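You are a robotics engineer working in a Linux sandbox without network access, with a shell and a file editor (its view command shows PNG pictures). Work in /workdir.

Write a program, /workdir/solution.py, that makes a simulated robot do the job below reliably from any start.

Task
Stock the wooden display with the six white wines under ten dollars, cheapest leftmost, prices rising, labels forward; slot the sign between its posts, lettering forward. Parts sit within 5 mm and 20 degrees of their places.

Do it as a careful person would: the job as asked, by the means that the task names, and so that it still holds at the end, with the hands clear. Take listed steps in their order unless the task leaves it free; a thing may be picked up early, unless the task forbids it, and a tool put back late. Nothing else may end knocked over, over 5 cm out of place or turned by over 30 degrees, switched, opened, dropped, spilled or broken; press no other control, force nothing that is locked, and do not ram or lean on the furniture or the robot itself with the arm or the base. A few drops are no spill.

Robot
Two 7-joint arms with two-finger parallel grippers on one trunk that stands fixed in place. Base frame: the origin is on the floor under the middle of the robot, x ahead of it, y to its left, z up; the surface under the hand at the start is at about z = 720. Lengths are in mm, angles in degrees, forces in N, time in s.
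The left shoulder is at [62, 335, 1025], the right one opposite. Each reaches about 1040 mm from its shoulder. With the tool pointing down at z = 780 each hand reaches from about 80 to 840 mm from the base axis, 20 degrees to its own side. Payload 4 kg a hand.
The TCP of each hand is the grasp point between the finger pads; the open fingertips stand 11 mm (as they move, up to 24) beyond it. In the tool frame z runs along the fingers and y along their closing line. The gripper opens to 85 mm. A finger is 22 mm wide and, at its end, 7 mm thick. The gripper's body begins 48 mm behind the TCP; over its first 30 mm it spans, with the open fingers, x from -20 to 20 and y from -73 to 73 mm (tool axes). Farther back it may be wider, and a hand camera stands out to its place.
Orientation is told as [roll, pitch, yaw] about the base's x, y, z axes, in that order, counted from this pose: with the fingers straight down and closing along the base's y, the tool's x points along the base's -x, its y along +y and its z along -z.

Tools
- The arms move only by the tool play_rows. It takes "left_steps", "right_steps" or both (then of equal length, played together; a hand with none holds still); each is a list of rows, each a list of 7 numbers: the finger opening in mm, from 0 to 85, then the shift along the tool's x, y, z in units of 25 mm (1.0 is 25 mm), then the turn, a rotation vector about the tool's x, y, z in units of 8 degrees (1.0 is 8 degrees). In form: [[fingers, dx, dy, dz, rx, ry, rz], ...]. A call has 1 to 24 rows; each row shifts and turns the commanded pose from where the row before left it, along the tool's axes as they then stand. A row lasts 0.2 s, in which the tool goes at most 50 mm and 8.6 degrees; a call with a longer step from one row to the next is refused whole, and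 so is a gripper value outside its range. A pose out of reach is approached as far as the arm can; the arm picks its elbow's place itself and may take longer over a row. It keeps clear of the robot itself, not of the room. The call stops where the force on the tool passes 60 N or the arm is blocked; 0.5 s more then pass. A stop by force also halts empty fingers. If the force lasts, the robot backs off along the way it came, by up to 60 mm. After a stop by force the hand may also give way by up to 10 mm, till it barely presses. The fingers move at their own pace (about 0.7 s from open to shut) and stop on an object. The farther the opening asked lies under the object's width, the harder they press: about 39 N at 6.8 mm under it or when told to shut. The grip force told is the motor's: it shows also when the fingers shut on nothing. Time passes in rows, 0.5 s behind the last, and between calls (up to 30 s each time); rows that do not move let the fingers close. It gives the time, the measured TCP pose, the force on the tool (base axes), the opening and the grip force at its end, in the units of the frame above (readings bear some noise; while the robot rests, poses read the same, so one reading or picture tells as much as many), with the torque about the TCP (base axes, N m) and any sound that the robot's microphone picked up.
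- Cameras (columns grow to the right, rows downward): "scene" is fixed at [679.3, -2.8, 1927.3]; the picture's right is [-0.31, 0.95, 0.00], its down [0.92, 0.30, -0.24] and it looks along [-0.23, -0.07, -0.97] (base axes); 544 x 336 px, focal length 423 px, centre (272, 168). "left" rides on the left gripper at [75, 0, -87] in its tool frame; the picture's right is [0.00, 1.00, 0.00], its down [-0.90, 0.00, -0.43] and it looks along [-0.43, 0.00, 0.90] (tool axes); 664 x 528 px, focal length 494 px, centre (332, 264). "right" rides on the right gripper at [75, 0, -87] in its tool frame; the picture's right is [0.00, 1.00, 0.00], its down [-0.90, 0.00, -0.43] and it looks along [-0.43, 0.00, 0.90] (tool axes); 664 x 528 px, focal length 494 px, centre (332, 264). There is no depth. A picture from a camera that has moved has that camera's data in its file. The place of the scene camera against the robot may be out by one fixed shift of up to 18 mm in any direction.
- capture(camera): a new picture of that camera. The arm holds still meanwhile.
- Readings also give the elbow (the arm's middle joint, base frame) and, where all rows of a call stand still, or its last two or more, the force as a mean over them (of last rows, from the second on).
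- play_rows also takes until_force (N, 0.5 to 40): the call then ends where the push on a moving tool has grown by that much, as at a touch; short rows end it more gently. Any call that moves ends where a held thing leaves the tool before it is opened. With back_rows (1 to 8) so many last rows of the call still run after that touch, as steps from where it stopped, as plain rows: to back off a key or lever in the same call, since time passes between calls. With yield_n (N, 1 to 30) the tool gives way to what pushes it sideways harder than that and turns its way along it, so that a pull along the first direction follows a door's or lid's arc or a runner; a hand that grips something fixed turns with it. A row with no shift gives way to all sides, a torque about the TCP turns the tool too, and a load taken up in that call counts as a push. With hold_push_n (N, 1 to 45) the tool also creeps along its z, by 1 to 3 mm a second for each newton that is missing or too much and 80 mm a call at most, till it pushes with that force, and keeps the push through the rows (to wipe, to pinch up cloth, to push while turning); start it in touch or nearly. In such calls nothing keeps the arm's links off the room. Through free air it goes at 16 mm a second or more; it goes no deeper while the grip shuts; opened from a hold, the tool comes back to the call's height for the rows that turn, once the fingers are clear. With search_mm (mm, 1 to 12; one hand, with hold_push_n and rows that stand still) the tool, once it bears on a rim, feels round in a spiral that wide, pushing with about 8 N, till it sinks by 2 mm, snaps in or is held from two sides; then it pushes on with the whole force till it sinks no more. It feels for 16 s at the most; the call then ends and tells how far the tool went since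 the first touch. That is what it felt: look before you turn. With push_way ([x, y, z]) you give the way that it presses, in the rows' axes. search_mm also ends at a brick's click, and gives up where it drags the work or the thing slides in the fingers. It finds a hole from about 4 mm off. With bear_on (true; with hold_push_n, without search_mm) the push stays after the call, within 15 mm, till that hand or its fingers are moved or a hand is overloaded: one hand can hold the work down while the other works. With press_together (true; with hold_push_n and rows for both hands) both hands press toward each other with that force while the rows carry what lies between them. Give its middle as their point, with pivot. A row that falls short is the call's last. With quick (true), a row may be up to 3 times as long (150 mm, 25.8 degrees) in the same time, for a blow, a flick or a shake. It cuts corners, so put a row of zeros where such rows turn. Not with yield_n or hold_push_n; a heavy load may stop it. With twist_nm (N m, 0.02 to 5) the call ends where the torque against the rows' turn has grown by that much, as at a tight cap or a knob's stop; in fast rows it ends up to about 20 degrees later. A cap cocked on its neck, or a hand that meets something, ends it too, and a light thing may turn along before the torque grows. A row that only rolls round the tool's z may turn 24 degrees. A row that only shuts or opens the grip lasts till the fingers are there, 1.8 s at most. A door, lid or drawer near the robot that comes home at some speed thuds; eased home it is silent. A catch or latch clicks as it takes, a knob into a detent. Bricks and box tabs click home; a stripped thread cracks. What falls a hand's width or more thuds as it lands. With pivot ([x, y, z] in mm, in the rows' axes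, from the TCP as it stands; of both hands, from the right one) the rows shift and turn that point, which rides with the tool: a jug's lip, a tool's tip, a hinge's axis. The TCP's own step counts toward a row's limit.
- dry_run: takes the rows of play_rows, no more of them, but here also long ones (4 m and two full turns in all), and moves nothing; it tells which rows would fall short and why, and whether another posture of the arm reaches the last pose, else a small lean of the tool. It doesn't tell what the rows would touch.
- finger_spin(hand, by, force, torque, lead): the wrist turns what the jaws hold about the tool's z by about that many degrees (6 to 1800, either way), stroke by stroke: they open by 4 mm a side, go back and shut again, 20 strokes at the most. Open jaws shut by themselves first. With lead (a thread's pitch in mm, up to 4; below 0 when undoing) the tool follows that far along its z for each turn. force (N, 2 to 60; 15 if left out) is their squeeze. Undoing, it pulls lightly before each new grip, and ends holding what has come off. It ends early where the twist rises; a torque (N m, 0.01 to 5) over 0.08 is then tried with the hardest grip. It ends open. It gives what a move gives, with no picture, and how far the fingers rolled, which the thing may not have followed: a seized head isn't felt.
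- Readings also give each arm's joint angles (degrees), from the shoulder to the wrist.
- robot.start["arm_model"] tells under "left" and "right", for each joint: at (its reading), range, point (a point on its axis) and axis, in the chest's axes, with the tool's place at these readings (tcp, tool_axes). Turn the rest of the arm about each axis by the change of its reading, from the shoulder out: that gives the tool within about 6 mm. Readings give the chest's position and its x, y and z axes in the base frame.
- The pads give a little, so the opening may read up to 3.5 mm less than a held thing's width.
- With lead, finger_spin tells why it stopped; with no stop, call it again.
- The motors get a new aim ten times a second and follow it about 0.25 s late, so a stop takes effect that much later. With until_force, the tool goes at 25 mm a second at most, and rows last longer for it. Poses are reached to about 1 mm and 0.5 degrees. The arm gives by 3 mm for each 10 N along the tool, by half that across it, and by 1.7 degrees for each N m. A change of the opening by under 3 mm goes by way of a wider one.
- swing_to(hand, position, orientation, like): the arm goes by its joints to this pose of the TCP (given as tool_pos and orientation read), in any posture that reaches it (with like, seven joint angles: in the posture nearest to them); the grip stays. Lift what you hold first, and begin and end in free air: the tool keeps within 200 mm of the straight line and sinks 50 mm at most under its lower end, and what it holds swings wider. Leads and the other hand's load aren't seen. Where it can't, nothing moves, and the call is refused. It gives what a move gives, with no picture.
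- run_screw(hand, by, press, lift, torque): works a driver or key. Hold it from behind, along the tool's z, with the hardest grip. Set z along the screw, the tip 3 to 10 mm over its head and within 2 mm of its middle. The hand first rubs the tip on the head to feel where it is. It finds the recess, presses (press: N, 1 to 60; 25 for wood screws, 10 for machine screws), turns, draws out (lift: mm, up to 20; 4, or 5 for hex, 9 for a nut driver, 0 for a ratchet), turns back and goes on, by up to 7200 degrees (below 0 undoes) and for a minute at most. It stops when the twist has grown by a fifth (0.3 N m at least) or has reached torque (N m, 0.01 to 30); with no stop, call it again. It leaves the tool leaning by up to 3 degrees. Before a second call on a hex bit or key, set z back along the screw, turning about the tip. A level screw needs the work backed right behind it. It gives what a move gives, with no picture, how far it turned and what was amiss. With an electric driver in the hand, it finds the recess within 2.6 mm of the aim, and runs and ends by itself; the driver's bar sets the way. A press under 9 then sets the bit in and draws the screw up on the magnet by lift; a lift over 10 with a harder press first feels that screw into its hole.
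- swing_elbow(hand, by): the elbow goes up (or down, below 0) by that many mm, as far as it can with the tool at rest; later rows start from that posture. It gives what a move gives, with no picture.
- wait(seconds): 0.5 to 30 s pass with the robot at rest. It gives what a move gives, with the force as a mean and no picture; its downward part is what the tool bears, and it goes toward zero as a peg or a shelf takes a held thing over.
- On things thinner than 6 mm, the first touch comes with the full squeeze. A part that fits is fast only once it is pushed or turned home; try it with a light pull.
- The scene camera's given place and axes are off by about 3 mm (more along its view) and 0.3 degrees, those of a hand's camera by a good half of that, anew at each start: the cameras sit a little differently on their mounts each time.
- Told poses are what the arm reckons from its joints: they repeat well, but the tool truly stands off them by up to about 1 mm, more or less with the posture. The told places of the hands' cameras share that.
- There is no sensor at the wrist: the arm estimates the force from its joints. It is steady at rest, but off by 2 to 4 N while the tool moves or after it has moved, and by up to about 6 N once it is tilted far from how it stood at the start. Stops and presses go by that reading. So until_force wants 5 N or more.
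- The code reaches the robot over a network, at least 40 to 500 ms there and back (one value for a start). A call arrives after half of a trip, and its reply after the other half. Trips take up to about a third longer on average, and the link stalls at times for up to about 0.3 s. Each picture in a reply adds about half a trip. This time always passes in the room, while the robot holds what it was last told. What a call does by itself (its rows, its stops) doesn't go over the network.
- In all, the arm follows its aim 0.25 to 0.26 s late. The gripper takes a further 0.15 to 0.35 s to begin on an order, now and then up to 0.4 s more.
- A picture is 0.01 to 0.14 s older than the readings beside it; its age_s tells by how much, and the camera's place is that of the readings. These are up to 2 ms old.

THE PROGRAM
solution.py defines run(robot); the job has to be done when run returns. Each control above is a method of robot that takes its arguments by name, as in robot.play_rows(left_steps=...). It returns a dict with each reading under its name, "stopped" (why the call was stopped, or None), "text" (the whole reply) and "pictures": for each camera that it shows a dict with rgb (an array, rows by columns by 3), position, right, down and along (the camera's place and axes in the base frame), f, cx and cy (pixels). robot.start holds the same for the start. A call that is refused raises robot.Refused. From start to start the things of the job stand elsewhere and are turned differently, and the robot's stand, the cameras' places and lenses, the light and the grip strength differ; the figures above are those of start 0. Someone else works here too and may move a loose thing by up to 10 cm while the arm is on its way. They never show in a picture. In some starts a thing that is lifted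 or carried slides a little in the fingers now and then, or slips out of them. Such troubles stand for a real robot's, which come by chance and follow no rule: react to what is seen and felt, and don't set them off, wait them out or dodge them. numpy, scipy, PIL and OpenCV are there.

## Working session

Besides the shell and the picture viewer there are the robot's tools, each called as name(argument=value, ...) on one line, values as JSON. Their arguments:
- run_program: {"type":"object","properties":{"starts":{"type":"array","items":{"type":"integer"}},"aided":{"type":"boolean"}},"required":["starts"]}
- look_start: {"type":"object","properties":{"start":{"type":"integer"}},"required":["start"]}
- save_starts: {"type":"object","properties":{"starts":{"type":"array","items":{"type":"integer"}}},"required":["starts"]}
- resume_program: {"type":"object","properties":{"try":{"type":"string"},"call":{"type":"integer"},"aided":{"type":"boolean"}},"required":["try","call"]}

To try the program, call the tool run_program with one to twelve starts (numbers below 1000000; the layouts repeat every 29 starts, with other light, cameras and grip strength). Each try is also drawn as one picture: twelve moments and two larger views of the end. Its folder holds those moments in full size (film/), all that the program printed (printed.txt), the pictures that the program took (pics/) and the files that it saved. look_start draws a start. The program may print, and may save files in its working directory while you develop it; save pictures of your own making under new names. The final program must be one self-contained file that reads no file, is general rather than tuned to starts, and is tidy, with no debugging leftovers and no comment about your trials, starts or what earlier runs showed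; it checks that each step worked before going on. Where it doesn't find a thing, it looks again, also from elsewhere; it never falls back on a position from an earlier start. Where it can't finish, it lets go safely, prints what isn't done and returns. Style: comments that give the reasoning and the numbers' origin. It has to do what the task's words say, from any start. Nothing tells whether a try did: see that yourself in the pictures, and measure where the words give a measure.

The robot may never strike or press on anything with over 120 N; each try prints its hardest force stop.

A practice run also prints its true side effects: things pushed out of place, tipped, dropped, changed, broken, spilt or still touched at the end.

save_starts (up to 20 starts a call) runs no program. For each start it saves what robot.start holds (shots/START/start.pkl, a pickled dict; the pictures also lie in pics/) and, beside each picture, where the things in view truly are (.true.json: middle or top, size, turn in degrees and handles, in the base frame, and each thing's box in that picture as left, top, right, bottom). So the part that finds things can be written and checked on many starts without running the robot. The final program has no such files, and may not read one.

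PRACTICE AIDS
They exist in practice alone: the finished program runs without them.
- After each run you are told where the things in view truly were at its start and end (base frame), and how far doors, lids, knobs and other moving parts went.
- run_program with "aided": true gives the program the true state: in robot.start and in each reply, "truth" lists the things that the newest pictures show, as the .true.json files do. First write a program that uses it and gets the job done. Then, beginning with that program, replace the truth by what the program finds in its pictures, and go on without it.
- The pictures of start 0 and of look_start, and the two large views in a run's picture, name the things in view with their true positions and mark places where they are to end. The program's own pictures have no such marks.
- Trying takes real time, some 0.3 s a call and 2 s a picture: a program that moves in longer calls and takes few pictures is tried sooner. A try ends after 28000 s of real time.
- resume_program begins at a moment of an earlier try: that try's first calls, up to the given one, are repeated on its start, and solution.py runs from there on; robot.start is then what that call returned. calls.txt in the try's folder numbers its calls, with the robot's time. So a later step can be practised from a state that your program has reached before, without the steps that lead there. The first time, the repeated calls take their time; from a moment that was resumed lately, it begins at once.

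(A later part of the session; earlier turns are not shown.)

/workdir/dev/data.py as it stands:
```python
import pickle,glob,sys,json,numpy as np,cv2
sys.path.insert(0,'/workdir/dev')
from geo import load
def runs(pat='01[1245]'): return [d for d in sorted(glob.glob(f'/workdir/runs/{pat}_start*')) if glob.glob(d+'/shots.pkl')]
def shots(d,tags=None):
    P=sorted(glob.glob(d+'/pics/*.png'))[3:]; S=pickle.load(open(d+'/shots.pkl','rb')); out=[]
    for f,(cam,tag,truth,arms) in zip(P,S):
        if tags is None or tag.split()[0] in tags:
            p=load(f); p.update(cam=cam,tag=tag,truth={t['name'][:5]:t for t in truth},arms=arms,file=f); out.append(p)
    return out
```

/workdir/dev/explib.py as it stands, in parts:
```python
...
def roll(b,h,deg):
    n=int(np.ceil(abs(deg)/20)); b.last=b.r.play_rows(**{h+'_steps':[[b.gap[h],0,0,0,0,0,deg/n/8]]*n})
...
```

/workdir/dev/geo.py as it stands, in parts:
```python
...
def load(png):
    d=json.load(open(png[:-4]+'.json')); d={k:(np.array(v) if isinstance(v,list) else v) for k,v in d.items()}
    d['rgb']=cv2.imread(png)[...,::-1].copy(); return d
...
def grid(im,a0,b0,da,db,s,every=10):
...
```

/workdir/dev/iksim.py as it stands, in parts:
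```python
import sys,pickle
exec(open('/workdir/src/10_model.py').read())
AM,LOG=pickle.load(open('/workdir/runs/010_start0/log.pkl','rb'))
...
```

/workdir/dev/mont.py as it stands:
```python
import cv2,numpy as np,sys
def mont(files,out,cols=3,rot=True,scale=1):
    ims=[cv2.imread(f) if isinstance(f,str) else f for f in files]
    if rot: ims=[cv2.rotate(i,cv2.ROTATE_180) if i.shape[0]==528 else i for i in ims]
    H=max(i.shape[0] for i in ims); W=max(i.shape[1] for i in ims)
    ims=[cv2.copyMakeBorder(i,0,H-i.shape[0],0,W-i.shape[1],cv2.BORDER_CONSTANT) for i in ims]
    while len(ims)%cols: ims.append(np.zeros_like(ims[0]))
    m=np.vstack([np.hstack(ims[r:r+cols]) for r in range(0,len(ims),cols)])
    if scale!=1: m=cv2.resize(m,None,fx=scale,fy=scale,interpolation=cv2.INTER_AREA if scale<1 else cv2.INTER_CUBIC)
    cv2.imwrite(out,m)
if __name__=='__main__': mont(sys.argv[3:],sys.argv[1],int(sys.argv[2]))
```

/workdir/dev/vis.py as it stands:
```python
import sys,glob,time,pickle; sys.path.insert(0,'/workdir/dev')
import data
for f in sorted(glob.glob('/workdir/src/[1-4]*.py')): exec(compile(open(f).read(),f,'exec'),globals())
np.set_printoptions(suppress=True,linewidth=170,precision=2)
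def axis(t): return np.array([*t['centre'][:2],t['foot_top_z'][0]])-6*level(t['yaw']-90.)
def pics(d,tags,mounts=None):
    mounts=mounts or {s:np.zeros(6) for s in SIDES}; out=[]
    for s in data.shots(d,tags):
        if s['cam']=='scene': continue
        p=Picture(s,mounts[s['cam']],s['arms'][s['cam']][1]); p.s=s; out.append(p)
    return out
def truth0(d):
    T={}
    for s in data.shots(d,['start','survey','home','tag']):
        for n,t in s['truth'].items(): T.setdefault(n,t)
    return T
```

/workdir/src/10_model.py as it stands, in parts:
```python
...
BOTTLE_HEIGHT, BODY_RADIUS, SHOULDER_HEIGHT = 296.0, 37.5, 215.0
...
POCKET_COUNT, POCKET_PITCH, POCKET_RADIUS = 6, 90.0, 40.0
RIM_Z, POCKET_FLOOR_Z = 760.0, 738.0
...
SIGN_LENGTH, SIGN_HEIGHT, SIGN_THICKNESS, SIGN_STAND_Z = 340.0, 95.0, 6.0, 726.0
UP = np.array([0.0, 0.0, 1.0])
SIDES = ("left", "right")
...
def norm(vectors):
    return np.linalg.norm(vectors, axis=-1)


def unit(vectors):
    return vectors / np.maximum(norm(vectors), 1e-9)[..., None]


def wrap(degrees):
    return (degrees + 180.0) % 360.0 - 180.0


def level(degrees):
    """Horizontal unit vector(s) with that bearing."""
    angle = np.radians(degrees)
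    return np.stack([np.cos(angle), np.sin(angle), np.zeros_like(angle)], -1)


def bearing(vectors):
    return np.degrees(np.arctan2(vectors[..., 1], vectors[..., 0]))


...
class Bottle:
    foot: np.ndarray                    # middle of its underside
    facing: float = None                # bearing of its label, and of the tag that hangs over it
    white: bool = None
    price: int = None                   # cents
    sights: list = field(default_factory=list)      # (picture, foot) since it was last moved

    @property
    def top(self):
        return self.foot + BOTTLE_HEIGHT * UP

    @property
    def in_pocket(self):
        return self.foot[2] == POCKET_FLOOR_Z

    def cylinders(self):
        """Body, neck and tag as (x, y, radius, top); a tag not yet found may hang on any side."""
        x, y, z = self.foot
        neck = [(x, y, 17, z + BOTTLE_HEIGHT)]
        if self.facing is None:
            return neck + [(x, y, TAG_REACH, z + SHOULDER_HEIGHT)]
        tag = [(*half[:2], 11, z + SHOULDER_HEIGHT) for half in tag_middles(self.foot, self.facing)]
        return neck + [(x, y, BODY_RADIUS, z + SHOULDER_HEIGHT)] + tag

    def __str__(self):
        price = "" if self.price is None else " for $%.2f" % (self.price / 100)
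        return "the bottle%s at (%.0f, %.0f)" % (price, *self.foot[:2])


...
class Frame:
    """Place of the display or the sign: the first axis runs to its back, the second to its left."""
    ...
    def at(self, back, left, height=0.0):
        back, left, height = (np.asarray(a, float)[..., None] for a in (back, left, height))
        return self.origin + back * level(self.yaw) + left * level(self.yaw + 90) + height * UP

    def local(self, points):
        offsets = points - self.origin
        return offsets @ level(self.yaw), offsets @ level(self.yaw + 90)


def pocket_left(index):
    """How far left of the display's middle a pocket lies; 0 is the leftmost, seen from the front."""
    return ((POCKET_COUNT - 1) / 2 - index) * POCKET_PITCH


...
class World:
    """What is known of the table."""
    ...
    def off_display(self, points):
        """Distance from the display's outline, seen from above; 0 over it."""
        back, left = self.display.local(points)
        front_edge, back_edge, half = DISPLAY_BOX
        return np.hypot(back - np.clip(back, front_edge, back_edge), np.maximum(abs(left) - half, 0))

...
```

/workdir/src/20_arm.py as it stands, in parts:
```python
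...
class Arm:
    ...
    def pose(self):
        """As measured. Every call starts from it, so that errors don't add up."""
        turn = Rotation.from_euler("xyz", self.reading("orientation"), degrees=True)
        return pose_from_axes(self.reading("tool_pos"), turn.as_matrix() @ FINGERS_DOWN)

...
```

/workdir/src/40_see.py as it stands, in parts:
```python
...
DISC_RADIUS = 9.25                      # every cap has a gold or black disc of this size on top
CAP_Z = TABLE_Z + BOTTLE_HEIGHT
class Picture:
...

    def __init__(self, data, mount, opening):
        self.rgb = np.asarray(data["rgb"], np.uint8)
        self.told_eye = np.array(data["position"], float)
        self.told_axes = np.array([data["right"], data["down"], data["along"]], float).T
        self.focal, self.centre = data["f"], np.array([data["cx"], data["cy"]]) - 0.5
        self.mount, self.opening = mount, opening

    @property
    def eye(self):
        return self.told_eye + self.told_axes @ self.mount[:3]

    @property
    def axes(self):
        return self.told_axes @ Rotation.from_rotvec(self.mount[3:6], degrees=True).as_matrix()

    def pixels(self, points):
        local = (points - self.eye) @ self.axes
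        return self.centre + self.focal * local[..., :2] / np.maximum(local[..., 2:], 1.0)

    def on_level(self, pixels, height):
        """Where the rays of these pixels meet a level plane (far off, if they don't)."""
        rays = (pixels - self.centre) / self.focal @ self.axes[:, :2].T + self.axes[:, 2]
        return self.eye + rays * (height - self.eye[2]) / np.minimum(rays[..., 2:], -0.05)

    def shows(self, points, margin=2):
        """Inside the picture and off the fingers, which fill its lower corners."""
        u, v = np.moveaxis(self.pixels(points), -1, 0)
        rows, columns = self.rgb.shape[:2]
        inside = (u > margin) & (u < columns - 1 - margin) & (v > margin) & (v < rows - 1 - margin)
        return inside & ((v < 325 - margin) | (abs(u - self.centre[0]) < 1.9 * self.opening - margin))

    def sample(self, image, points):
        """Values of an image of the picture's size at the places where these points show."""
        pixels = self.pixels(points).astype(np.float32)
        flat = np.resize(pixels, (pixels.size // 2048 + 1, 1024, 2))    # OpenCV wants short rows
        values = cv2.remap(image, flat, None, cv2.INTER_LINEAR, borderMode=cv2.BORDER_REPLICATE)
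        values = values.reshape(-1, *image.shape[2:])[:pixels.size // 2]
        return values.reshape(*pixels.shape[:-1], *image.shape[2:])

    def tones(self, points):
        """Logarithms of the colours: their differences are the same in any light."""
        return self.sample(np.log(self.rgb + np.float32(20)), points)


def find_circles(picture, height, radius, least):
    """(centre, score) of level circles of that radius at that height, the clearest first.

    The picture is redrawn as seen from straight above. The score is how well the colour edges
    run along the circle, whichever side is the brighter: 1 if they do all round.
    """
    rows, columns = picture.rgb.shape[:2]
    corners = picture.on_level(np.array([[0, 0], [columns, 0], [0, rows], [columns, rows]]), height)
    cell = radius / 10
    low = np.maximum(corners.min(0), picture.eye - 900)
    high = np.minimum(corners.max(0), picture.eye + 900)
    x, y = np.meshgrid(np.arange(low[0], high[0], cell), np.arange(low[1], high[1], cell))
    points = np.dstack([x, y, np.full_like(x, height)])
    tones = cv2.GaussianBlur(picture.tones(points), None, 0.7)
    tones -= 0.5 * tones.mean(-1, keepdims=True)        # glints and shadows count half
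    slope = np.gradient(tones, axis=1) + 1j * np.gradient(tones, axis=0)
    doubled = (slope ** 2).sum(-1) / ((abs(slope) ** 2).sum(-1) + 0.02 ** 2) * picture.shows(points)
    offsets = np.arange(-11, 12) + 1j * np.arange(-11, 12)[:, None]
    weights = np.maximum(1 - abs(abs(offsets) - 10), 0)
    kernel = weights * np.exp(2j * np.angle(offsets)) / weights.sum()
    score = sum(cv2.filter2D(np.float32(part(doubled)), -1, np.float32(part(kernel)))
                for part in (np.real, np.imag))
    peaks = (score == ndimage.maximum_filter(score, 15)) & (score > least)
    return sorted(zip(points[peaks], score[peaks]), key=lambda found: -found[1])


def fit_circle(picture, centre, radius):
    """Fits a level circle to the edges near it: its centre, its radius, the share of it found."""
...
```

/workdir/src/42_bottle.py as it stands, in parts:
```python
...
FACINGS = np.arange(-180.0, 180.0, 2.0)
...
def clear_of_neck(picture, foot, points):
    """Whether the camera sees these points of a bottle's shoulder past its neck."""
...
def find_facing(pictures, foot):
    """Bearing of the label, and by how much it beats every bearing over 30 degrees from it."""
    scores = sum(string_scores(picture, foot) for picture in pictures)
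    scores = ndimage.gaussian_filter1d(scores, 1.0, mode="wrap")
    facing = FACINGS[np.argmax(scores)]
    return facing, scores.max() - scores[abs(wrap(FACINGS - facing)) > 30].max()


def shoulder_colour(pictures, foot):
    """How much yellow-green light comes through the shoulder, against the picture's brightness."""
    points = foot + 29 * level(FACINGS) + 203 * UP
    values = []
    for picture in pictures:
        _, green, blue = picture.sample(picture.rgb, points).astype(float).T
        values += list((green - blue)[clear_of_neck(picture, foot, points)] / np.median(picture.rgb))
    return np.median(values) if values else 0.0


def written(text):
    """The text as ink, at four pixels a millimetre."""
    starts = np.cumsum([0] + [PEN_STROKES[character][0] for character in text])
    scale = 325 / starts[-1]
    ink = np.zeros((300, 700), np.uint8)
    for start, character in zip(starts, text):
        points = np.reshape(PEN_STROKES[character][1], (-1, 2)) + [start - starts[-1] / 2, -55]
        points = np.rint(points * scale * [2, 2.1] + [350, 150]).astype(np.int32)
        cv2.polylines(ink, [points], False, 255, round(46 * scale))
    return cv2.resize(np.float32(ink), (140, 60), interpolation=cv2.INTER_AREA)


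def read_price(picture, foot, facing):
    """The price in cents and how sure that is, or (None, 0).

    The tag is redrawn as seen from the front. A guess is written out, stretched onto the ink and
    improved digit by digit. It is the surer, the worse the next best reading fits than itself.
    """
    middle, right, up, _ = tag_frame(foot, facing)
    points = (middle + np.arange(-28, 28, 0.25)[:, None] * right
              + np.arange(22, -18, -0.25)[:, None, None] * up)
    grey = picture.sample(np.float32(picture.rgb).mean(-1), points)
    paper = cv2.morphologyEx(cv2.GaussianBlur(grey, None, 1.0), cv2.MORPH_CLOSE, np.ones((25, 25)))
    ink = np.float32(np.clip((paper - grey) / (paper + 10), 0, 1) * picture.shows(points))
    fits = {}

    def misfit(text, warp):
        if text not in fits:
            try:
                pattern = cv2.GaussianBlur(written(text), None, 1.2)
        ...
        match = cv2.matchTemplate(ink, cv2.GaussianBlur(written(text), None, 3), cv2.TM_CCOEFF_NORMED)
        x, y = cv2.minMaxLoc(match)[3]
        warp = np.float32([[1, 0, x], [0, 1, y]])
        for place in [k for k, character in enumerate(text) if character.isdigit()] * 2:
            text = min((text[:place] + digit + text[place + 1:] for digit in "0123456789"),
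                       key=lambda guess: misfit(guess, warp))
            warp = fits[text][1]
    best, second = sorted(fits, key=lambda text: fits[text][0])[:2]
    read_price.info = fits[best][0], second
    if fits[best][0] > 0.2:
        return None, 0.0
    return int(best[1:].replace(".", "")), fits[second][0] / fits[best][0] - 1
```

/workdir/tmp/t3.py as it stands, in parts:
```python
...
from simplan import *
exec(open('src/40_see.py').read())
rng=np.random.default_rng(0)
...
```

View /workdir/tmp/a.png

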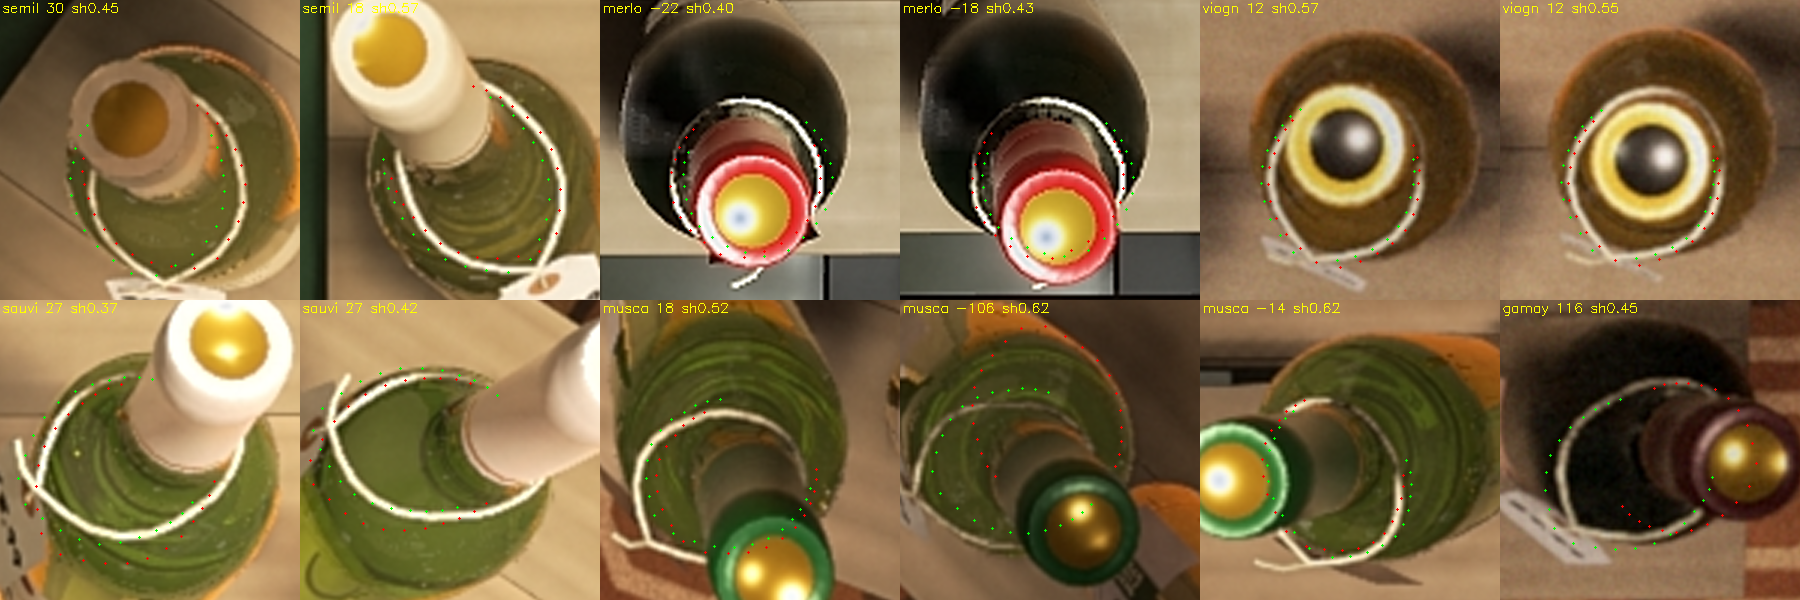

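```bash
cd /workdir; cat > tmp/t14.py <<'E'
import sys; sys.path.insert(0,'dev')
from vis import *
from mont import mont
def held(picture,top,heading):
    """top: where the cap would be without slide"""
    drop,ahead=np.meshgrid(np.arange(-6,28,.5),np.arange(-8,8,.25),indexing='ij')
    tops=top-drop[...,None]*UP+ahead[...,None]*level(heading)
    spokes=level(np.arange(0.,360.,6.))
    best=None
    for side in np.arange(-2,2.1,.5):
        pts=tops[...,None,:]+side*level(heading+90)+DISC_RADIUS*spokes
        step=picture.tones(pts+.5*spokes)-picture.tones(pts-.5*spokes)
        step-=.5*step.mean(-1,keepdims=True)
        sh=picture.shows(pts,6)
        sc=norm((np.clip(step,-.3,.3)*sh[...,None]).sum(-2))/(sh.sum(-1)+10)
        i=np.unravel_index(sc.argmax(),sc.shape)
        if best is None or sc[i]>best[0]: best=(sc[i],drop[i],ahead[i],side,sh[i].mean(),sc.max(1)[abs(drop[:,0]-drop[i])>4].max()/sc[i])
    return best
R=[]
for d in data.runs('01[245]'):
    for p in pics(d,['grip','carried']):
        n=p.s['tag'].split()[1]; t=p.s['truth'].get(n); pose=p.s['arms'][p.s['cam']][0]; p.opening=32
        if t is None or t['tilt']>5: continue
        true=pose[2]+33-t['foot_top_z'][1]
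        if abs(true)>30: continue
        b=held(p,pose[:3]+33*UP,pose[3]); R.append((round(pose[4]/15)*15,b[1]-true,*b,true))
        if abs(b[1]-true)>3 or true>4: print(d[-11:],p.s['tag'],'tilt %.0f true %.1f'%(pose[4],true),np.array(b))
R=np.array(R)
for t in np.unique(R[:,0]): X=R[R[:,0]==t]; print(t,len(X),'err',np.percentile(X[:,1],[0,10,50,90,100]),'score',np.percentile(X[:,2],[0,50]),'shown',np.median(X[:,6]),'rival',np.percentile(X[:,7],[50,100]))
E
time python3 tmp/t14.py
```

```text
012_start16 grip pinot tilt -0 true -1.1 [ 0.24  3.5  -4.   -0.5   0.43  0.98]
/014_start5 carried riesl tilt 45 true 5.6 [ 0.31  5.5  -0.5  -2.    0.88  0.75]
/014_start5 carried riesl tilt 30 true 5.4 [ 0.36  9.   -1.5  -2.    0.87  0.98]
015_start11 carried pinot tilt 0 true 0.2 [ 0.23  3.5  -4.   -0.5   0.38  0.99]
015_start11 grip cheni tilt 45 true 0.1 [ 0.3  -5.   -2.   -0.5   0.72  0.71]
015_start11 carried cheni tilt 45 true 0.2 [ 0.34 -5.   -2.5  -0.5   0.73  0.52]
015_start11 grip viogn tilt -0 true -0.3 [ 0.19 -6.    6.5   1.    0.33  0.78]
015_start11 carried viogn tilt -0 true 0.1 [ 0.22 -5.5   6.   -0.5   0.33  0.86]
015_start11 grip riesl tilt 30 true 0.7 [ 0.36 -3.   -1.75 -0.5   0.73  0.49]
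015_start11 carried riesl tilt 30 true 0.7 [ 0.35 -4.   -1.5   0.    0.73  0.53]
015_start14 carried pinot tilt -0 true 7.2 [ 0.29  8.5  -2.    1.    0.77  0.72]
015_start14 grip riesl tilt 30 true -0.4 [ 0.36  3.5  -0.75  0.5   0.87  0.97]
015_start14 carried riesl tilt 30 true -0.8 [ 0.36  2.5   0.   -0.5   0.85  0.97]
015_start14 carried sauvi tilt 0 true 5.8 [ 0.34  6.    0.   -0.5   0.72  0.73]
015_start17 grip viogn tilt -0 true 0.0 [ 0.21 -5.    7.75 -0.5   0.33  0.76]
015_start17 carried viogn tilt 0 true 0.0 [ 0.23 -4.    7.5  -1.    0.35  0.73]
015_start17 grip riesl tilt 30 true 0.4 [ 0.31 -3.   -0.5  -1.5   0.77  0.63]
015_start17 grip sauvi tilt 15 true 0.2 [ 0.24 -4.    1.5  -1.5   0.48  0.81]
015_start35 carried viogn tilt 0 true -0.7 [ 0.21 -4.5   7.5   0.5   0.35  0.78]
015_start39 carried chard tilt -0 true 2.2 [ 0.24 -2.5   3.5   2.    0.3   0.94]
015_start39 grip viogn tilt 0 true 0.5 [ 0.22 -3.5   7.5   0.    0.35  0.74]
015_start39 carried cheni tilt -0 true -0.4 [ 0.22 -5.    7.75  0.5   0.35  0.8 ]
015_start42 grip chard tilt 0 true -0.2 [ 0.22 -4.    7.5  -0.5   0.35  0.8 ]
015_start42 carried chard tilt 0 true -0.4 [ 0.2  -5.    7.75  0.    0.33  0.92]
015_start42 grip viogn tilt 0 true -0.2 [ 0.22 -4.    7.5  -0.5   0.35  0.76]
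015_start42 carried viogn tilt -0 true -0.5 [ 0.17 -4.    6.75  0.5   0.33  0.75]
015_start42 carried cheni tilt 0 true 0.1 [ 0.27 -4.5   7.5  -0.5   0.33  0.84]
015_start42 grip sauvi tilt 30 true -0.1 [ 0.23 -3.5   1.   -2.    0.77  0.91]
015_start42 carried sauvi tilt 30 true -0.1 [ 0.22 -4.    1.5  -1.5   0.77  0.65]
015_start48 grip viogn tilt -0 true 0.8 [ 0.22 -3.5   7.75  0.5   0.33  0.71]
015_start48 carried viogn tilt -0 true 1.0 [ 0.21 -3.    6.75  0.5   0.35  0.68]
015_start48 grip riesl tilt 45 true -0.5 [ 0.3  -6.    0.25  0.    0.72  0.65]
015_start48 grip cheni tilt 45 true -0.4 [ 0.27 -5.   -0.5   0.5   0.75  0.7 ]
015_start48 carried cheni tilt 45 true 0.1 [ 0.34 -5.5  -0.75  0.5   0.72  0.75]
/015_start7 grip viogn tilt -0 true 0.6 [ 0.12 -4.5   5.75 -0.5   0.37  0.97]
/015_start7 grip chard tilt -0 true -0.1 [ 0.26 -3.5   3.75 -1.5   0.35  0.96]
/015_start7 carried cheni tilt -0 true 5.1 [ 0.29  3.    3.75 -1.    0.55  0.64]
0.0 62 err [-5.7  -4.6  -1.7   2.39  4.6 ] score [0.12 0.24] shown 0.36666666666666664 rival [0.92 0.99]
15.0 26 err [-4.2  -2.7  -0.25  1.35  2.1 ] score [0.21 0.3 ] shown 0.55 rival [0.84 0.97]
30.0 16 err [-4.7  -3.8  -0.25  3.45  3.9 ] score [0.22 0.36] shown 0.8 rival [0.96 1.  ]
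45.0 18 err [-5.6  -5.29 -0.9   0.93  2.7 ] score [0.21 0.29] shown 0.7916666666666667 rival [0.76 0.99]
real	0m54.540s
user	0m47.811s
sys	0m10.351s
```

```bash
cd /workdir; python3 - <<'E'
s=open('src/40_see.py').read()
a=s.index('    def sample(self'); b=s.index('def find_circles')
s=s[:a]+'''    def tones(self, points):
        """Logarithms of the colours at these points: their differences are the same in any light."""
        return sample(self.log, self.pixels(points))

    def colours(self, points):
        return sample(self.rgb, self.pixels(points)).astype(np.float32)


def sample(image, pixels):
    flat = np.resize(np.float32(pixels), (pixels.size // 2048 + 1, 1024, 2))    # OpenCV's row limit
    values = cv2.remap(image, flat, None, cv2.INTER_LINEAR, borderMode=cv2.BORDER_REPLICATE)
    return values.reshape(-1, 3)[:pixels.size // 2].reshape(*pixels.shape[:-1], 3)


'''+s[b:]
s=s.replace('''        self.told_eye =''','''        self.log = np.log(self.rgb + np.float32(20))
        self.brightness = np.median(self.rgb[..., 1]) + 1.0
        self.told_eye =''')
s=s.replace('''    def shows(self, points, margin=2):
        """Inside the picture and off the fingers, which fill its lower corners."""
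        u, v = np.moveaxis(self.pixels(points), -1, 0)
''','''    def shows(self, points, margin=2):
        return self.has(self.pixels(points), margin)

    def has(self, pixels, margin=2):
        """Inside the picture and off the fingers, which fill its lower corners."""
        u, v = np.moveaxis(pixels, -1, 0)
''')
open('src/40_see.py','w').write(s)
s=open('src/42_bottle.py').read()
a=s.index('def shoulder_colour'); b=s.index('def written')
s=s[:a]+'''def is_white(pictures, foot):
    """Light passes through a white wine: its shoulder has over half of the picture's brightness,
    a red wine's under a third."""
    points = foot + 29 * level(FACINGS) + 203 * UP
    shares = [picture.colours(points)[clear_of_neck(picture, foot, points), 1] / picture.brightness
              for picture in pictures]
    return np.median(np.concatenate(shares)) > 0.41


'''+s[b:]
s=s.replace("picture.sample(np.float32(picture.rgb).mean(-1), points)","picture.colours(points).mean(-1)").replace("    read_price.info = fits[best][0], second\n","")
open('src/42_bottle.py','w').write(s)
E
cat > src/44_survey.py <<'E'


# ---------------------------------------------------------------------------------------------
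# Putting the table together from many pictures
# ---------------------------------------------------------------------------------------------

@dataclass(eq=False)
class Sight:
    """A circle's middle in one picture. Its place follows the camera's calibration."""
    picture: Picture
    pixel: np.ndarray
    height: float
    score: float

    @property
    def place(self):
        return self.picture.on_level(self.pixel, self.height)


def circle_sights(picture, height, radius):
    """True circles score over 0.5 and show over 0.6 of their edge. So do a few in a carpet."""
    sights = []
    for centre, score in find_circles(picture, height, radius, 0.45):
        centre, found_radius, share = fit_circle(picture, centre, radius)
        if share > 0.55 and abs(found_radius / radius - 1) < 0.13 and picture.shows(centre):
            sights.append(Sight(picture, picture.pixels(centre), height, score))
    return sights


def cap_sights(picture, world):
    """Of bottles on the table, and of those in pockets, which stand a little higher."""
    sights = circle_sights(picture, CAP_Z, DISC_RADIUS)
    for sight in sights if world.display is not None else ():
        if world.off_display(picture.on_level(sight.pixel, POCKET_FLOOR_Z + BOTTLE_HEIGHT)) == 0:
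            sight.height = POCKET_FLOOR_Z + BOTTLE_HEIGHT
    return sights


def group_sights(sights, tolerance):
    """Sights that fall on the same place, at most one of each picture in a group."""
    groups = []
    for sight in sorted(sights, key=lambda sight: -sight.score):
        for group in groups:
            if (norm(middle_of(group) - sight.place) < tolerance
                    and all(other.picture is not sight.picture for other in group)):
                group.append(sight)
                break
        else:
            groups.append([sight])
    return groups


def middle_of(sights):
    return np.median([sight.place for sight in sights], axis=0)


def find_display(sights):
    """Its frame and the sights of each pocket, or None: both end pockets and three more in line."""
    best, places = None, np.reshape([sight.place for sight in sights], (-1, 3))
    for first, last in itertools.combinations(places, 2):
        if abs(norm(first - last) - 2 * pocket_left(0)) > 8:
            continue
        # The front is the long side that faces the robot.
        frame = Frame((first + last) / 2 * [1, 1, 0], bearing(first - last) % 180 - 90)
        pockets = frame.at(0, pocket_left(np.arange(POCKET_COUNT)), RIM_Z)
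        near = norm(pockets[:, None] - places) < 9
        if near.any(1).sum() >= POCKET_COUNT - 1 and (best is None or near.sum() > best[1].sum()):
            best = frame, near
    return best and (best[0], [list(itertools.compress(sights, row)) for row in best[1]])


def calibrate(mounts, display, pockets, caps):
    """Corrects the cameras' mounts and the display's place, so that all the sights agree.

    A mount is off by about 1.5 mm (more along the view) and 0.15 degrees; a sight by 0.5 mm.
    """
    def misfits(values):
        for mount, corrected in zip(mounts, values[3:].reshape(-1, 6)):
            mount[:] = corrected
        display.origin[:2], display.yaw = values[:2], values[2]
        errors = [sight.place - display.at(0, pocket_left(index), RIM_Z)
                  for index, group in enumerate(pockets) for sight in group]
        for group in caps:
            places = np.array([sight.place for sight in group])
            errors += list(places - places.mean(0))
        usual = np.tile([1.5, 1.5, 2.5, 0.15, 0.15, 0.15], len(mounts))
        return np.r_[np.ravel(errors) / 0.5, values[3:] / usual]

    start = np.r_[display.origin[:2], display.yaw, np.ravel(mounts)]
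    misfits(optimize.least_squares(misfits, start, loss="soft_l1", f_scale=2).x)


def find_bottles(pictures, sights):
    """A cap counts as a bottle's where the views of it agree and a tag's string lies under it."""
    bottles = []
    for group in group_sights(sights, 6):
        top = middle_of(group)
        foot = top - BOTTLE_HEIGHT * UP
        showing = [picture for picture in pictures if picture.shows(top, 12)]
        if len(group) < len(showing) / 2 or any(norm(b.foot - foot) < 60 for b in bottles):
            continue
        seen_in = [sight.picture for sight in group]
        facing, lead = find_facing(seen_in, foot)
        find_bottles.info.append((foot, len(group), len(showing), lead, np.mean([s.score for s in group])))
        if lead > (0.1 if len(group) > 1 else 0.25):
            bottles.append(Bottle(foot, facing, is_white(seen_in, foot)))
    return bottles


def sign_corners(middle, axes):
    """From the middle of its lower edge, and its back, left and up as the columns of a matrix."""
    corners = itertools.product((-0.5, 0.5), (-0.5, 0.5), (0, 1))
    return middle + (np.array(list(corners)) * [SIGN_THICKNESS, SIGN_LENGTH, SIGN_HEIGHT]) @ axes.T


def outline_contrast(picture, corners, reach):
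    """How much darker it is just inside a box's outline than reach pixels outside, along it."""
    outline = cv2.convexHull(np.float32(picture.pixels(corners)))[:, 0]
    sides = np.roll(outline, -1, 0) - outline
    pixels = outline + np.linspace(0.05, 0.95, 25)[:, None, None] * sides
    outward = unit(sides[:, ::-1] * [1, -1]) * np.linspace(0.3, 1, 3)[:, None, None, None] * reach
    step = (sample(picture.log, pixels + outward) - sample(picture.log, pixels - outward)).mean((0, -1))
    return np.sum(np.clip(step, -0.2, 0.8) * picture.has(pixels) * np.sqrt(norm(sides))) / 25


def fit_outline(pictures, corners_at, steps):
    """The values, counted from nothing in about these steps, whose box is darkest in its outline."""
    values = np.zeros(len(steps))
    for reach in (6.0, 3.0, 1.5):
        simplex = values + np.vstack([0 * values, np.diag(steps) * reach / 3])
        values = optimize.minimize(
            lambda v: -sum(outline_contrast(picture, corners_at(v), reach) for picture in pictures),
            values, method="Nelder-Mead",
            options={"initial_simplex": simplex, "xatol": 0.03, "fatol": 0.01}).x
    return values


def find_sign(pictures):
    """The sign upright in its stand, or None. Just under its top edge it is a thin line that is
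    black from every side, with the lighter table to be seen on both sides of it."""
    cell, half = 4.0, 45
    x, y = np.meshgrid(np.arange(100, 1000, cell), np.arange(-800, 800, cell), indexing="ij")
    points = np.dstack([x, y, np.full_like(x, SIGN_STAND_Z + SIGN_HEIGHT - 8)])
    shown = np.array([picture.shows(points) for picture in pictures])
    light = np.array([picture.colours(points)[..., 1] / picture.brightness for picture in pictures])
    light = np.float32(np.sum(np.minimum(light, 0.8) * shown, 0) / np.maximum(shown.sum(0), 1))
    best = (0.0, None)
    for yaw in np.arange(-90.0, 90.0, 1.5):
        kernel = np.zeros((2 * half + 1,) * 2, np.float32)
        ends = np.rint(half + np.outer([1, -1], level(yaw + 90)[1::-1]) * SIGN_LENGTH / 2 / cell)
        cv2.line(kernel, *ends.astype(int).tolist(), 1)
        line = cv2.filter2D(light, -1, kernel / kernel.sum())
        aside = np.rint(level(yaw)[:2] * 20 / cell).astype(int)
        score = np.minimum(np.roll(line, aside, (0, 1)), np.roll(line, -aside, (0, 1))) - line
        if score.max() > best[0]:
            best = (score.max(), Frame(points.reshape(-1, 3)[score.argmax()], yaw))
    find_sign.info = best[0]
    if best[0] < 0.15:
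        return None
    rough = best[1]
    rough.origin[2] = SIGN_STAND_Z

    def frame_at(values):
        return Frame(rough.at(values[0], values[1]), rough.yaw + values[2])

    def corners_at(values):
        return sign_corners(frame_at(values).origin, frame_at(values).axes)

    return frame_at(fit_outline(pictures, corners_at, [3, 6, 1]))
E
python3 - <<'E'
s=open('/workdir/src/10_model.py').read()
s=s.replace('''    def local(self, points):''','''    @property
    def axes(self):
        return np.array([level(self.yaw), level(self.yaw + 90), UP]).T

    def local(self, points):''')
s=s.replace("    sights: list = field(default_factory=list)      # (picture, foot) since it was last moved\n","")
open('/workdir/src/10_model.py','w').write(s)
E
cat >> dev/vis.py <<'E'
def analyse(d,tags=('survey',)):
    mounts={s:np.zeros(6) for s in SIDES}; P=pics(d,list(tags),mounts); w=World()
    pk=[s for p in P for s in circle_sights(p,RIM_Z,POCKET_RADIUS)]
    w.display,pockets=find_display(pk)
    caps=[s for p in P for s in cap_sights(p,w)]
    G=[g for g in group_sights(caps,9) if len(g)>1 and np.mean([s.score for s in g])>.75]
    calibrate(list(mounts.values()),w.display,pockets,G)
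    return w,P,caps,mounts,pockets
E
cat > tmp/t15.py <<'E'
import sys; sys.path.insert(0,'dev')
from vis import *
M={}
for d in data.runs(sys.argv[1]):
    t0=time.time(); T=truth0(d); w,P,caps,mounts,pockets=analyse(d); M[d]=mounts; t1=time.time()
    find_bottles.info=[]; B=find_bottles(P,caps); t2=time.time(); S=find_sign(P); c=np.array(T['chalk']['centre'][:2])
    print(d[-11:],'disp',w.display.origin[:2]-c-[210,0],'%.2f'%w.display.yaw,[len(g) for g in pockets],'sign',S.origin[:2]-c,'%.2f %.2f'%(S.yaw,find_sign.info),len(B),'t %.0f %.0f %.0f'%(t1-t0,t2-t1,time.time()-t2))
    got=set(); E=[]
    for b in B:
        n=min((n for n in T if n!='chalk'),key=lambda n:norm(axis(T[n])-b.foot)); e=norm(axis(T[n])-b.foot); f=wrap(b.facing-T[n]['yaw']+90); got.add(n)
        if e>2.5 or abs(f)>6 or b.white==(n in('merlo','gamay')): print('   BAD',n,b.foot,e,f,b.white)
    if len(got)<len(T)-1: print('   MISSED',set(T)-got-{'chalk'})
    I=[(min(norm(axis(t)-i[0]) for t in T.values())<5,)+i[1:] for i in find_bottles.info]
    print('   true min lead',min((round(i[3],2),i[1]) for i in I if i[0]),'false top',sorted([(round(float(i[3]),2),i[1],i[2],round(float(i[4]),2)) for i in I if not i[0]])[-3:])
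pickle.dump(M,open('tmp/mounts.pkl','wb'))
E
python3 tmp/t15.py '01[245]'
```

```text
012_start16 disp [-0.58 -0.19] 0.07 [7, 6, 7, 7, 6, 7] sign [-320.13  595.45] -68.35 0.58 10 t 4 1 1
   BAD merlo [344.32 345.58 720.  ] 0.5167948362547271 8.0 False
   true min lead (np.float32(0.57), 1) false top [(0.12, 1, 1, 0.46), (0.12, 1, 1, 0.72), (0.12, 1, 1, 0.93)]
/014_start5 disp [-0.87 -0.5 ] -0.06 [5, 6, 9, 7, 7, 6] sign [-316.82 -594.26] 86.42 0.53 10 t 4 1 1
   true min lead (np.float32(0.34), 1) false top [(0.09, 1, 1, 0.87), (0.1, 1, 1, 0.88), (0.11, 1, 1, 0.88)]
015_start11 disp [-0.29 -0.62] -0.00 [7, 6, 7, 7, 6, 7] sign [-263.96 -594.21] 85.63 0.59 10 t 3 1 1
   BAD merlo [344.29 445.06 720.  ] 0.8107271803894481 8.0 False
   true min lead (np.float32(0.56), 1) false top [(0.1, 1, 1, 0.87), (0.1, 1, 1, 0.88), (0.13, 1, 2, 0.47)]
015_start14 disp [-0.25 -0.11] -0.08 [5, 6, 7, 7, 7, 7] sign [-123.78 -373.55] 0.28 0.53 10 t 3 1 1
   true min lead (np.float32(0.38), 1) false top [(0.08, 1, 0, 0.45), (0.11, 1, 1, 0.47), (0.11, 1, 2, 0.46)]
015_start17 disp [0.18 0.27] 0.01 [7, 6, 7, 7, 6, 7] sign [-258.35  603.58] -80.91 0.54 9 t 3 1 1
   MISSED {'pinot'}
   true min lead (np.float32(0.21), 1) false top [(0.1, 1, 2, 0.47), (0.11, 1, 1, 0.93), (0.12, 1, 1, 0.46)]
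015_start35 disp [ 0.54 -0.62] 0.04 [7, 6, 7, 6, 6, 7] sign [-264.41 -594.5 ] 85.92 0.53 10 t 4 1 1
   BAD merlo [345.18 295.14 720.  ] 0.7769994645917905 8.0 False
   true min lead (np.float32(0.47), 1) false top [(0.11, 1, 1, 0.89), (0.11, 1, 1, 0.91), (0.11, 1, 2, 0.46)]
015_start39 disp [-1.3  -0.13] -0.06 [7, 6, 7, 7, 6, 6] sign [-237.74  588.77] -88.23 0.55 10 t 3 1 1
   true min lead (np.float32(0.41), 1) false top [(0.11, 1, 2, 0.51), (0.12, 1, 1, 0.93), (0.14, 1, 1, 0.73)]
015_start42 disp [-0.58 -1.22] -0.01 [7, 7, 7, 7, 7, 7] sign [-202.21  601.49] -80.71 0.50 10 t 4 1 1
   true min lead (np.float32(0.29), 1) false top [(0.1, 1, 1, 0.47), (0.13, 1, 1, 0.49), (0.14, 1, 1, 0.48)]
015_start48 disp [0.07 0.12] -0.03 [6, 6, 7, 7, 6, 6] sign [-264.95 -592.29] 85.22 0.51 10 t 3 1 1
   BAD merlo [344.98 445.42 720.  ] 0.9759465700386986 8.0 False
   true min lead (np.float32(0.36), 1) false top [(0.1, 1, 1, 0.87), (0.11, 1, 1, 0.45), (0.11, 1, 1, 0.89)]
/015_start7 disp [0.85 1.29] 0.02 [7, 5, 7, 7, 7, 7] sign [-195.75  599.35] -80.84 0.54 10 t 3 1 1
   true min lead (np.float32(0.35), 1) false top [(0.09, 1, 1, 0.91), (0.14, 1, 0, 0.49), (0.17, 1, 0, 0.48)]
```

```bash
cd /workdir; python3 - <<'E'
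s=open('/workdir/src/44_survey.py').read()
s=s.replace('''    light = np.float32(np.sum(np.minimum(light, 0.8) * shown, 0) / np.maximum(shown.sum(0), 1))
''','''    light = np.float32(np.sum(np.minimum(light, 0.8) * shown, 0) / np.maximum(shown.sum(0), 1))
    light[shown.sum(0) < 2] = 0.4       # what isn't seen twice counts as neither dark nor light
''')
open('/workdir/src/44_survey.py','w').write(s)
E
python3 tmp/t15.py '01[245]' | grep disp
```

```text
012_start16 disp [-0.58 -0.19] 0.07 [7, 6, 7, 7, 6, 7] sign [-174.24 -253.87] 0.67 0.33 10 t 4 1 1
/014_start5 disp [-0.87 -0.5 ] -0.06 [5, 6, 9, 7, 7, 6] sign [-225.02 -234.83] 0.27 0.41 10 t 4 1 1
015_start11 disp [-0.29 -0.62] -0.00 [7, 6, 7, 7, 6, 7] sign [-173.85  263.31] -0.63 0.38 10 t 3 1 1
015_start14 disp [-0.25 -0.11] -0.08 [5, 6, 7, 7, 7, 7] sign [ 5.92 -3.4 ] -0.10 0.34 10 t 3 1 1
015_start17 disp [0.18 0.27] 0.01 [7, 6, 7, 7, 6, 7] sign [-172.93 -252.17] 0.80 0.39 9 t 4 1 1
015_start35 disp [ 0.54 -0.62] 0.04 [7, 6, 7, 6, 6, 7] sign [-174.61 -210.61] -0.05 0.39 10 t 3 1 1
015_start39 disp [-1.3  -0.13] -0.06 [7, 6, 7, 7, 6, 6] sign [-174.18  261.84] -0.85 0.36 10 t 3 1 1
015_start42 disp [-0.58 -1.22] -0.01 [7, 7, 7, 7, 7, 7] sign [-0.76 -0.8 ] 0.04 0.40 10 t 3 1 1
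015_start48 disp [0.07 0.12] -0.03 [6, 6, 7, 7, 6, 6] sign [-173.22  262.64] -0.77 0.38 10 t 3 1 1
/015_start7 disp [0.85 1.29] 0.02 [7, 5, 7, 7, 7, 7] sign [1.06 1.41] -0.00 0.40 10 t 3 1 1
```

```bash
cd /workdir; cat > tmp/t16.py <<'E'
import sys; sys.path.insert(0,'dev')
from vis import *
from mont import mont
M=pickle.load(open('tmp/mounts.pkl','rb')); L=[]
for d in ['runs/015_start11','runs/015_start14','runs/014_start5']:
    d='/workdir/'+d; P=pics(d,['survey'],M[d])
    x, y = np.meshgrid(np.arange(800,100,-2.), np.arange(500,-500,-2.), indexing="ij"); points=np.dstack([x,y,0*x+813])
    shown=np.array([p.shows(points) for p in P]); light=np.array([p.colours(points)[...,1]/p.brightness for p in P])
    a=np.sum(np.minimum(light,.8)*shown,0)/np.maximum(shown.sum(0),1); b=np.minimum((light*shown).max(0),.8)
    L+=[cv2.cvtColor(np.uint8(v*310),8) for v in (a,b)]
    c=truth0(d)['chalk']['centre']; k=np.argsort([-p.shows(np.array([c[0],c[1]+np.array(u),820.])).sum() for p in P for u in [0]])
    L.append(cv2.resize(P[1].rgb[...,::-1],(440,350)))
mont(L,'tmp/a.png',3,rot=False)
E
python3 tmp/t16.py
```

```text
(no output)
```

View /workdir/tmp/a.png

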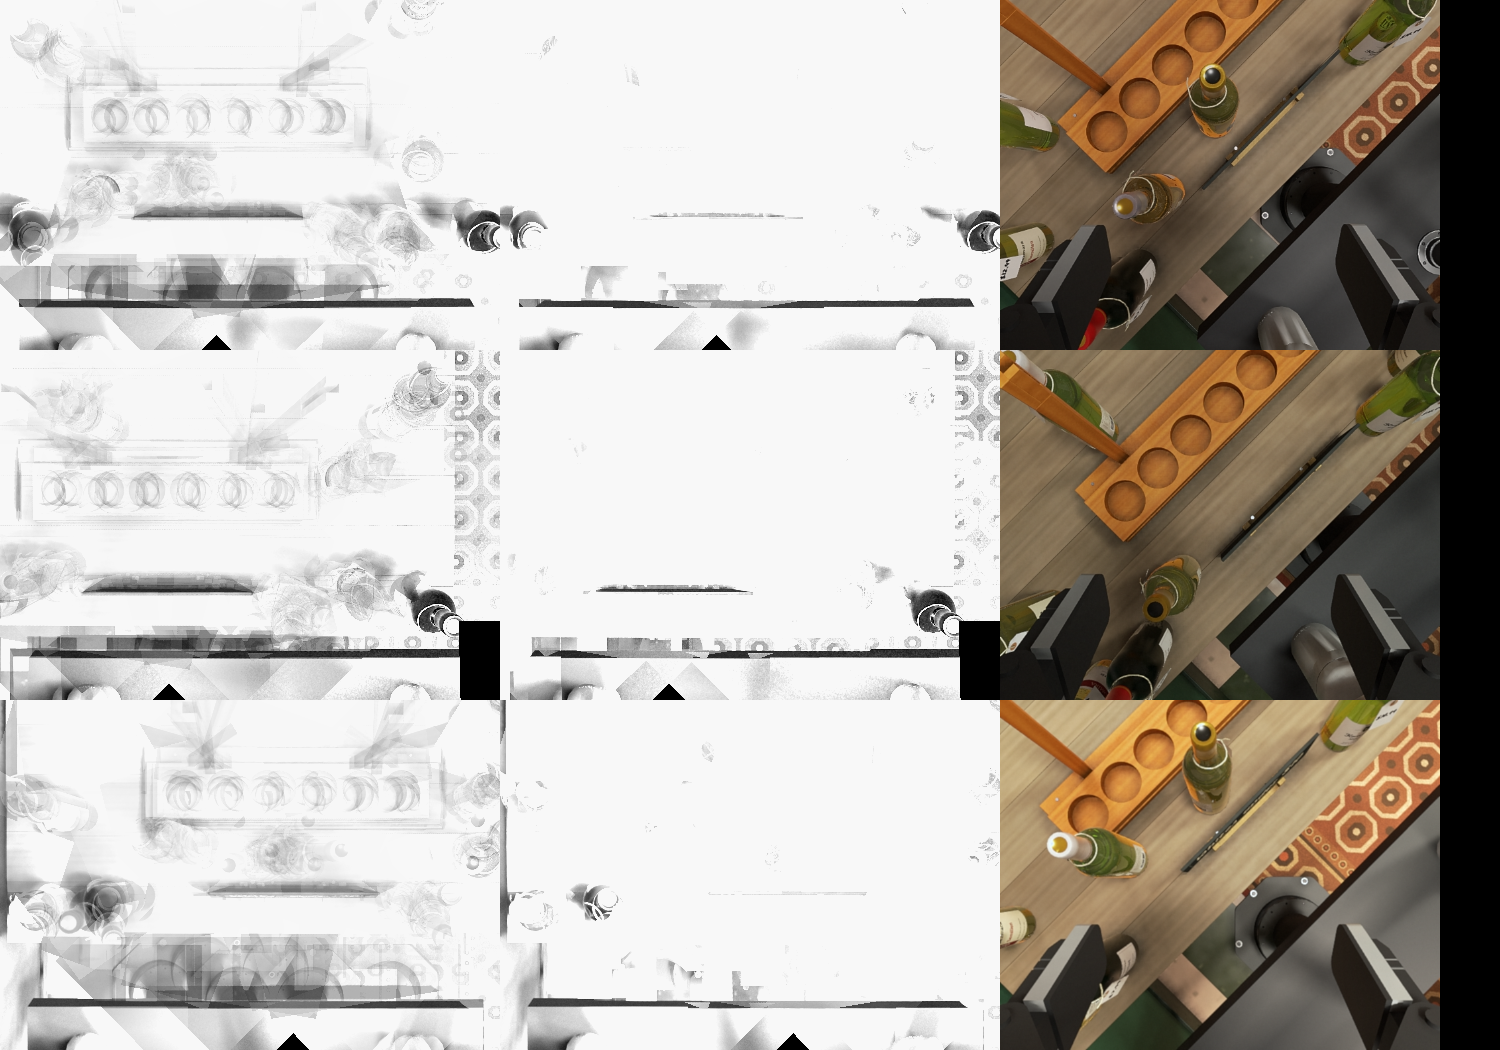

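```bash
cd /workdir; python3 - <<'E'
s=open('/workdir/src/44_survey.py').read()
s=s.replace('cell, half = 4.0, 45','cell, half = 3.0, 60').replace('np.arange(100, 1000, cell), np.arange(-800, 800, cell)','np.arange(225, 900, cell), np.arange(-700, 700, cell)').replace("SIGN_HEIGHT - 8","SIGN_HEIGHT - 2")
s=s.replace("    find_sign.info = best[0]","    find_sign.info = best[0]; find_sign.rough=best[1].origin.copy(),best[1].yaw")
open('/workdir/src/44_survey.py','w').write(s)
E
cat > tmp/t17.py <<'E'
import sys; sys.path.insert(0,'dev')
from vis import *
M=pickle.load(open('tmp/mounts.pkl','rb'))
for d in M:
    P=pics(d,['survey'],M[d]); c=np.array(truth0(d)['chalk']['centre'][:2]); t0=time.time(); S=find_sign(P)
    print(d[-11:],find_sign.rough[0][:2]-c,find_sign.rough[1],'%.2f'%find_sign.info,S.origin[:2]-c,'%.2f'%S.yaw,'%.1f'%(time.time()-t0))
E
python3 tmp/t17.py
```

```text
012_start16 [ 4. -2.] 0.0 0.33 [ 2.6  -0.05] 1.32 1.3
/014_start5 [8. 3.] 0.0 0.30 [-0.61 -0.79] -0.10 1.4
015_start11 [ 4. -3.] 0.0 0.32 [ 2.85 -0.13] 1.32 1.4
015_start14 [ 6. -4.] 0.0 0.34 [ 5.88 -3.3 ] -0.10 1.4
015_start17 [16.  4.] 0.0 0.32 [6.26 2.84] -0.01 1.6
015_start35 [16.  3.] 0.0 0.31 [ 4.23 -1.14] 1.34 1.4
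015_start39 [ 4. -3.] 0.0 0.34 [1.88 0.59] 1.28 1.3
015_start42 [ 3. -2.] 0.0 0.41 [-0.75 -0.79] 0.03 1.4
015_start48 [ 4. -3.] 0.0 0.33 [0.21 0.12] -0.01 1.3
/015_start7 [ 6. -2.] 0.0 0.39 [4.02 1.25] 1.35 1.4
```

```bash
cd /workdir; python3 - <<'E'
s=open('/workdir/src/44_survey.py').read()
a=s.index('def outline_contrast'); b=s.index('def find_sign')
s=s[:a]+'''def outline_contrast(picture, corners):
    """How much darker it is just inside a box's outline than just outside, summed along it."""
    outline = cv2.convexHull(np.float32(picture.pixels(corners)))[:, 0]
    sides = np.roll(outline, -1, 0) - outline
    pixels = outline + np.linspace(0.05, 0.95, 25)[:, None, None] * sides
    outward = unit(sides[:, ::-1] * [1, -1]) * np.array([0.6, 1.8])[:, None, None, None]
    step = (sample(picture.log, pixels + outward) - sample(picture.log, pixels - outward)).mean((0, -1))
    return np.sum(np.clip(step, -0.2, 1.0) * picture.has(pixels) * np.sqrt(norm(sides))) / 25


def fit_outline(pictures, corners_at, spans):
    """The values, within about these spans of nothing, whose box has the clearest outline.

    One value after another is tried all over its span, which then shrinks: a plain climb would
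    get stuck on an edge of the box's stand or its shadow.
    """
    values = np.zeros(len(spans))
    for shrink in (1, 0.5, 0.2, 0.05):
        for step in np.diag(spans) * shrink:
            values = max(values + np.linspace(-1, 1, 25)[:, None] * step, key=lambda tried: sum(
                outline_contrast(picture, corners_at(tried)) for picture in pictures))
    return values


'''+s[b:]
s=s.replace("[3, 6, 1]","[20, 15, 2]")
open('/workdir/src/44_survey.py','w').write(s)
E
python3 tmp/t17.py
```

```text
012_start16 [ 4. -2.] 0.0 0.33 [-0.5   0.06] 0.05 1.6
/014_start5 [8. 3.] 0.0 0.30 [-0.67 -0.75] -0.06 1.6
015_start11 [ 4. -3.] 0.0 0.32 [-0.17 -0.44] 0.03 1.4
015_start14 [ 6. -4.] 0.0 0.34 [-0.08  0.  ] -0.10 1.5
015_start17 [16.  4.] 0.0 0.32 [0.17 0.5 ] -0.03 1.5
015_start35 [16.  3.] 0.0 0.31 [ 0.75 -0.88] 0.04 1.6
015_start39 [ 4. -3.] 0.0 0.34 [-1.08 -0.06] -0.06 1.6
015_start42 [ 3. -2.] 0.0 0.41 [-0.75 -0.75] 0.03 1.6
015_start48 [ 4. -3.] 0.0 0.33 [0.17 0.06] -0.01 1.5
/015_start7 [ 6. -2.] 0.0 0.39 [1.  1.5] 0.02 1.7
```

```bash
cd /workdir; cat > tmp/t18.py <<'E'
import sys; sys.path.insert(0,'dev')
from vis import *
from mont import mont
from geo import grid
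L=[];D={}
for d in data.runs('015'):
    w,P,caps,mounts,_=analyse(d); D[d]=(w.display.origin,w.display.yaw)
pickle.dump(D,open('tmp/disp.pkl','wb'))
E
python3 tmp/t18.py; cat > tmp/t19.py <<'E'
import sys; sys.path.insert(0,'dev')
from vis import *
from mont import mont
from geo import grid
M=pickle.load(open('tmp/mounts.pkl','rb')); D=pickle.load(open('tmp/disp.pkl','rb')); L=[]
for z in (1097,1100,1103):
  for sg in (1,-1):
    ims=[]
    for d in D:
        F=Frame(*D[d]); B,Lf=np.meshgrid(np.arange(100,55,-.1),sg*171+np.arange(25,-25,-.1),indexing='ij'); pts=F.at(B,Lf,z+0*B)
        for p in pics(d,['survey','home','end','tag'],M[d]):
            c=F.at(78,sg*171,z)
            if p.shows(c,30) and unit(p.eye-c)[2]>.6: ims.append(p.colours(pts)/p.brightness*90)
    im=np.uint8(np.clip(np.mean(ims,0),0,255))[...,::-1]; print(len(ims))
    L.append(grid(im,sg*171+25,100,-1,-1,.1,5))
mont(L[0::2]+L[1::2],'tmp/a.png',3,rot=False)
E
python3 tmp/t19.py
```

```text
17
19
17
19
17
18
```

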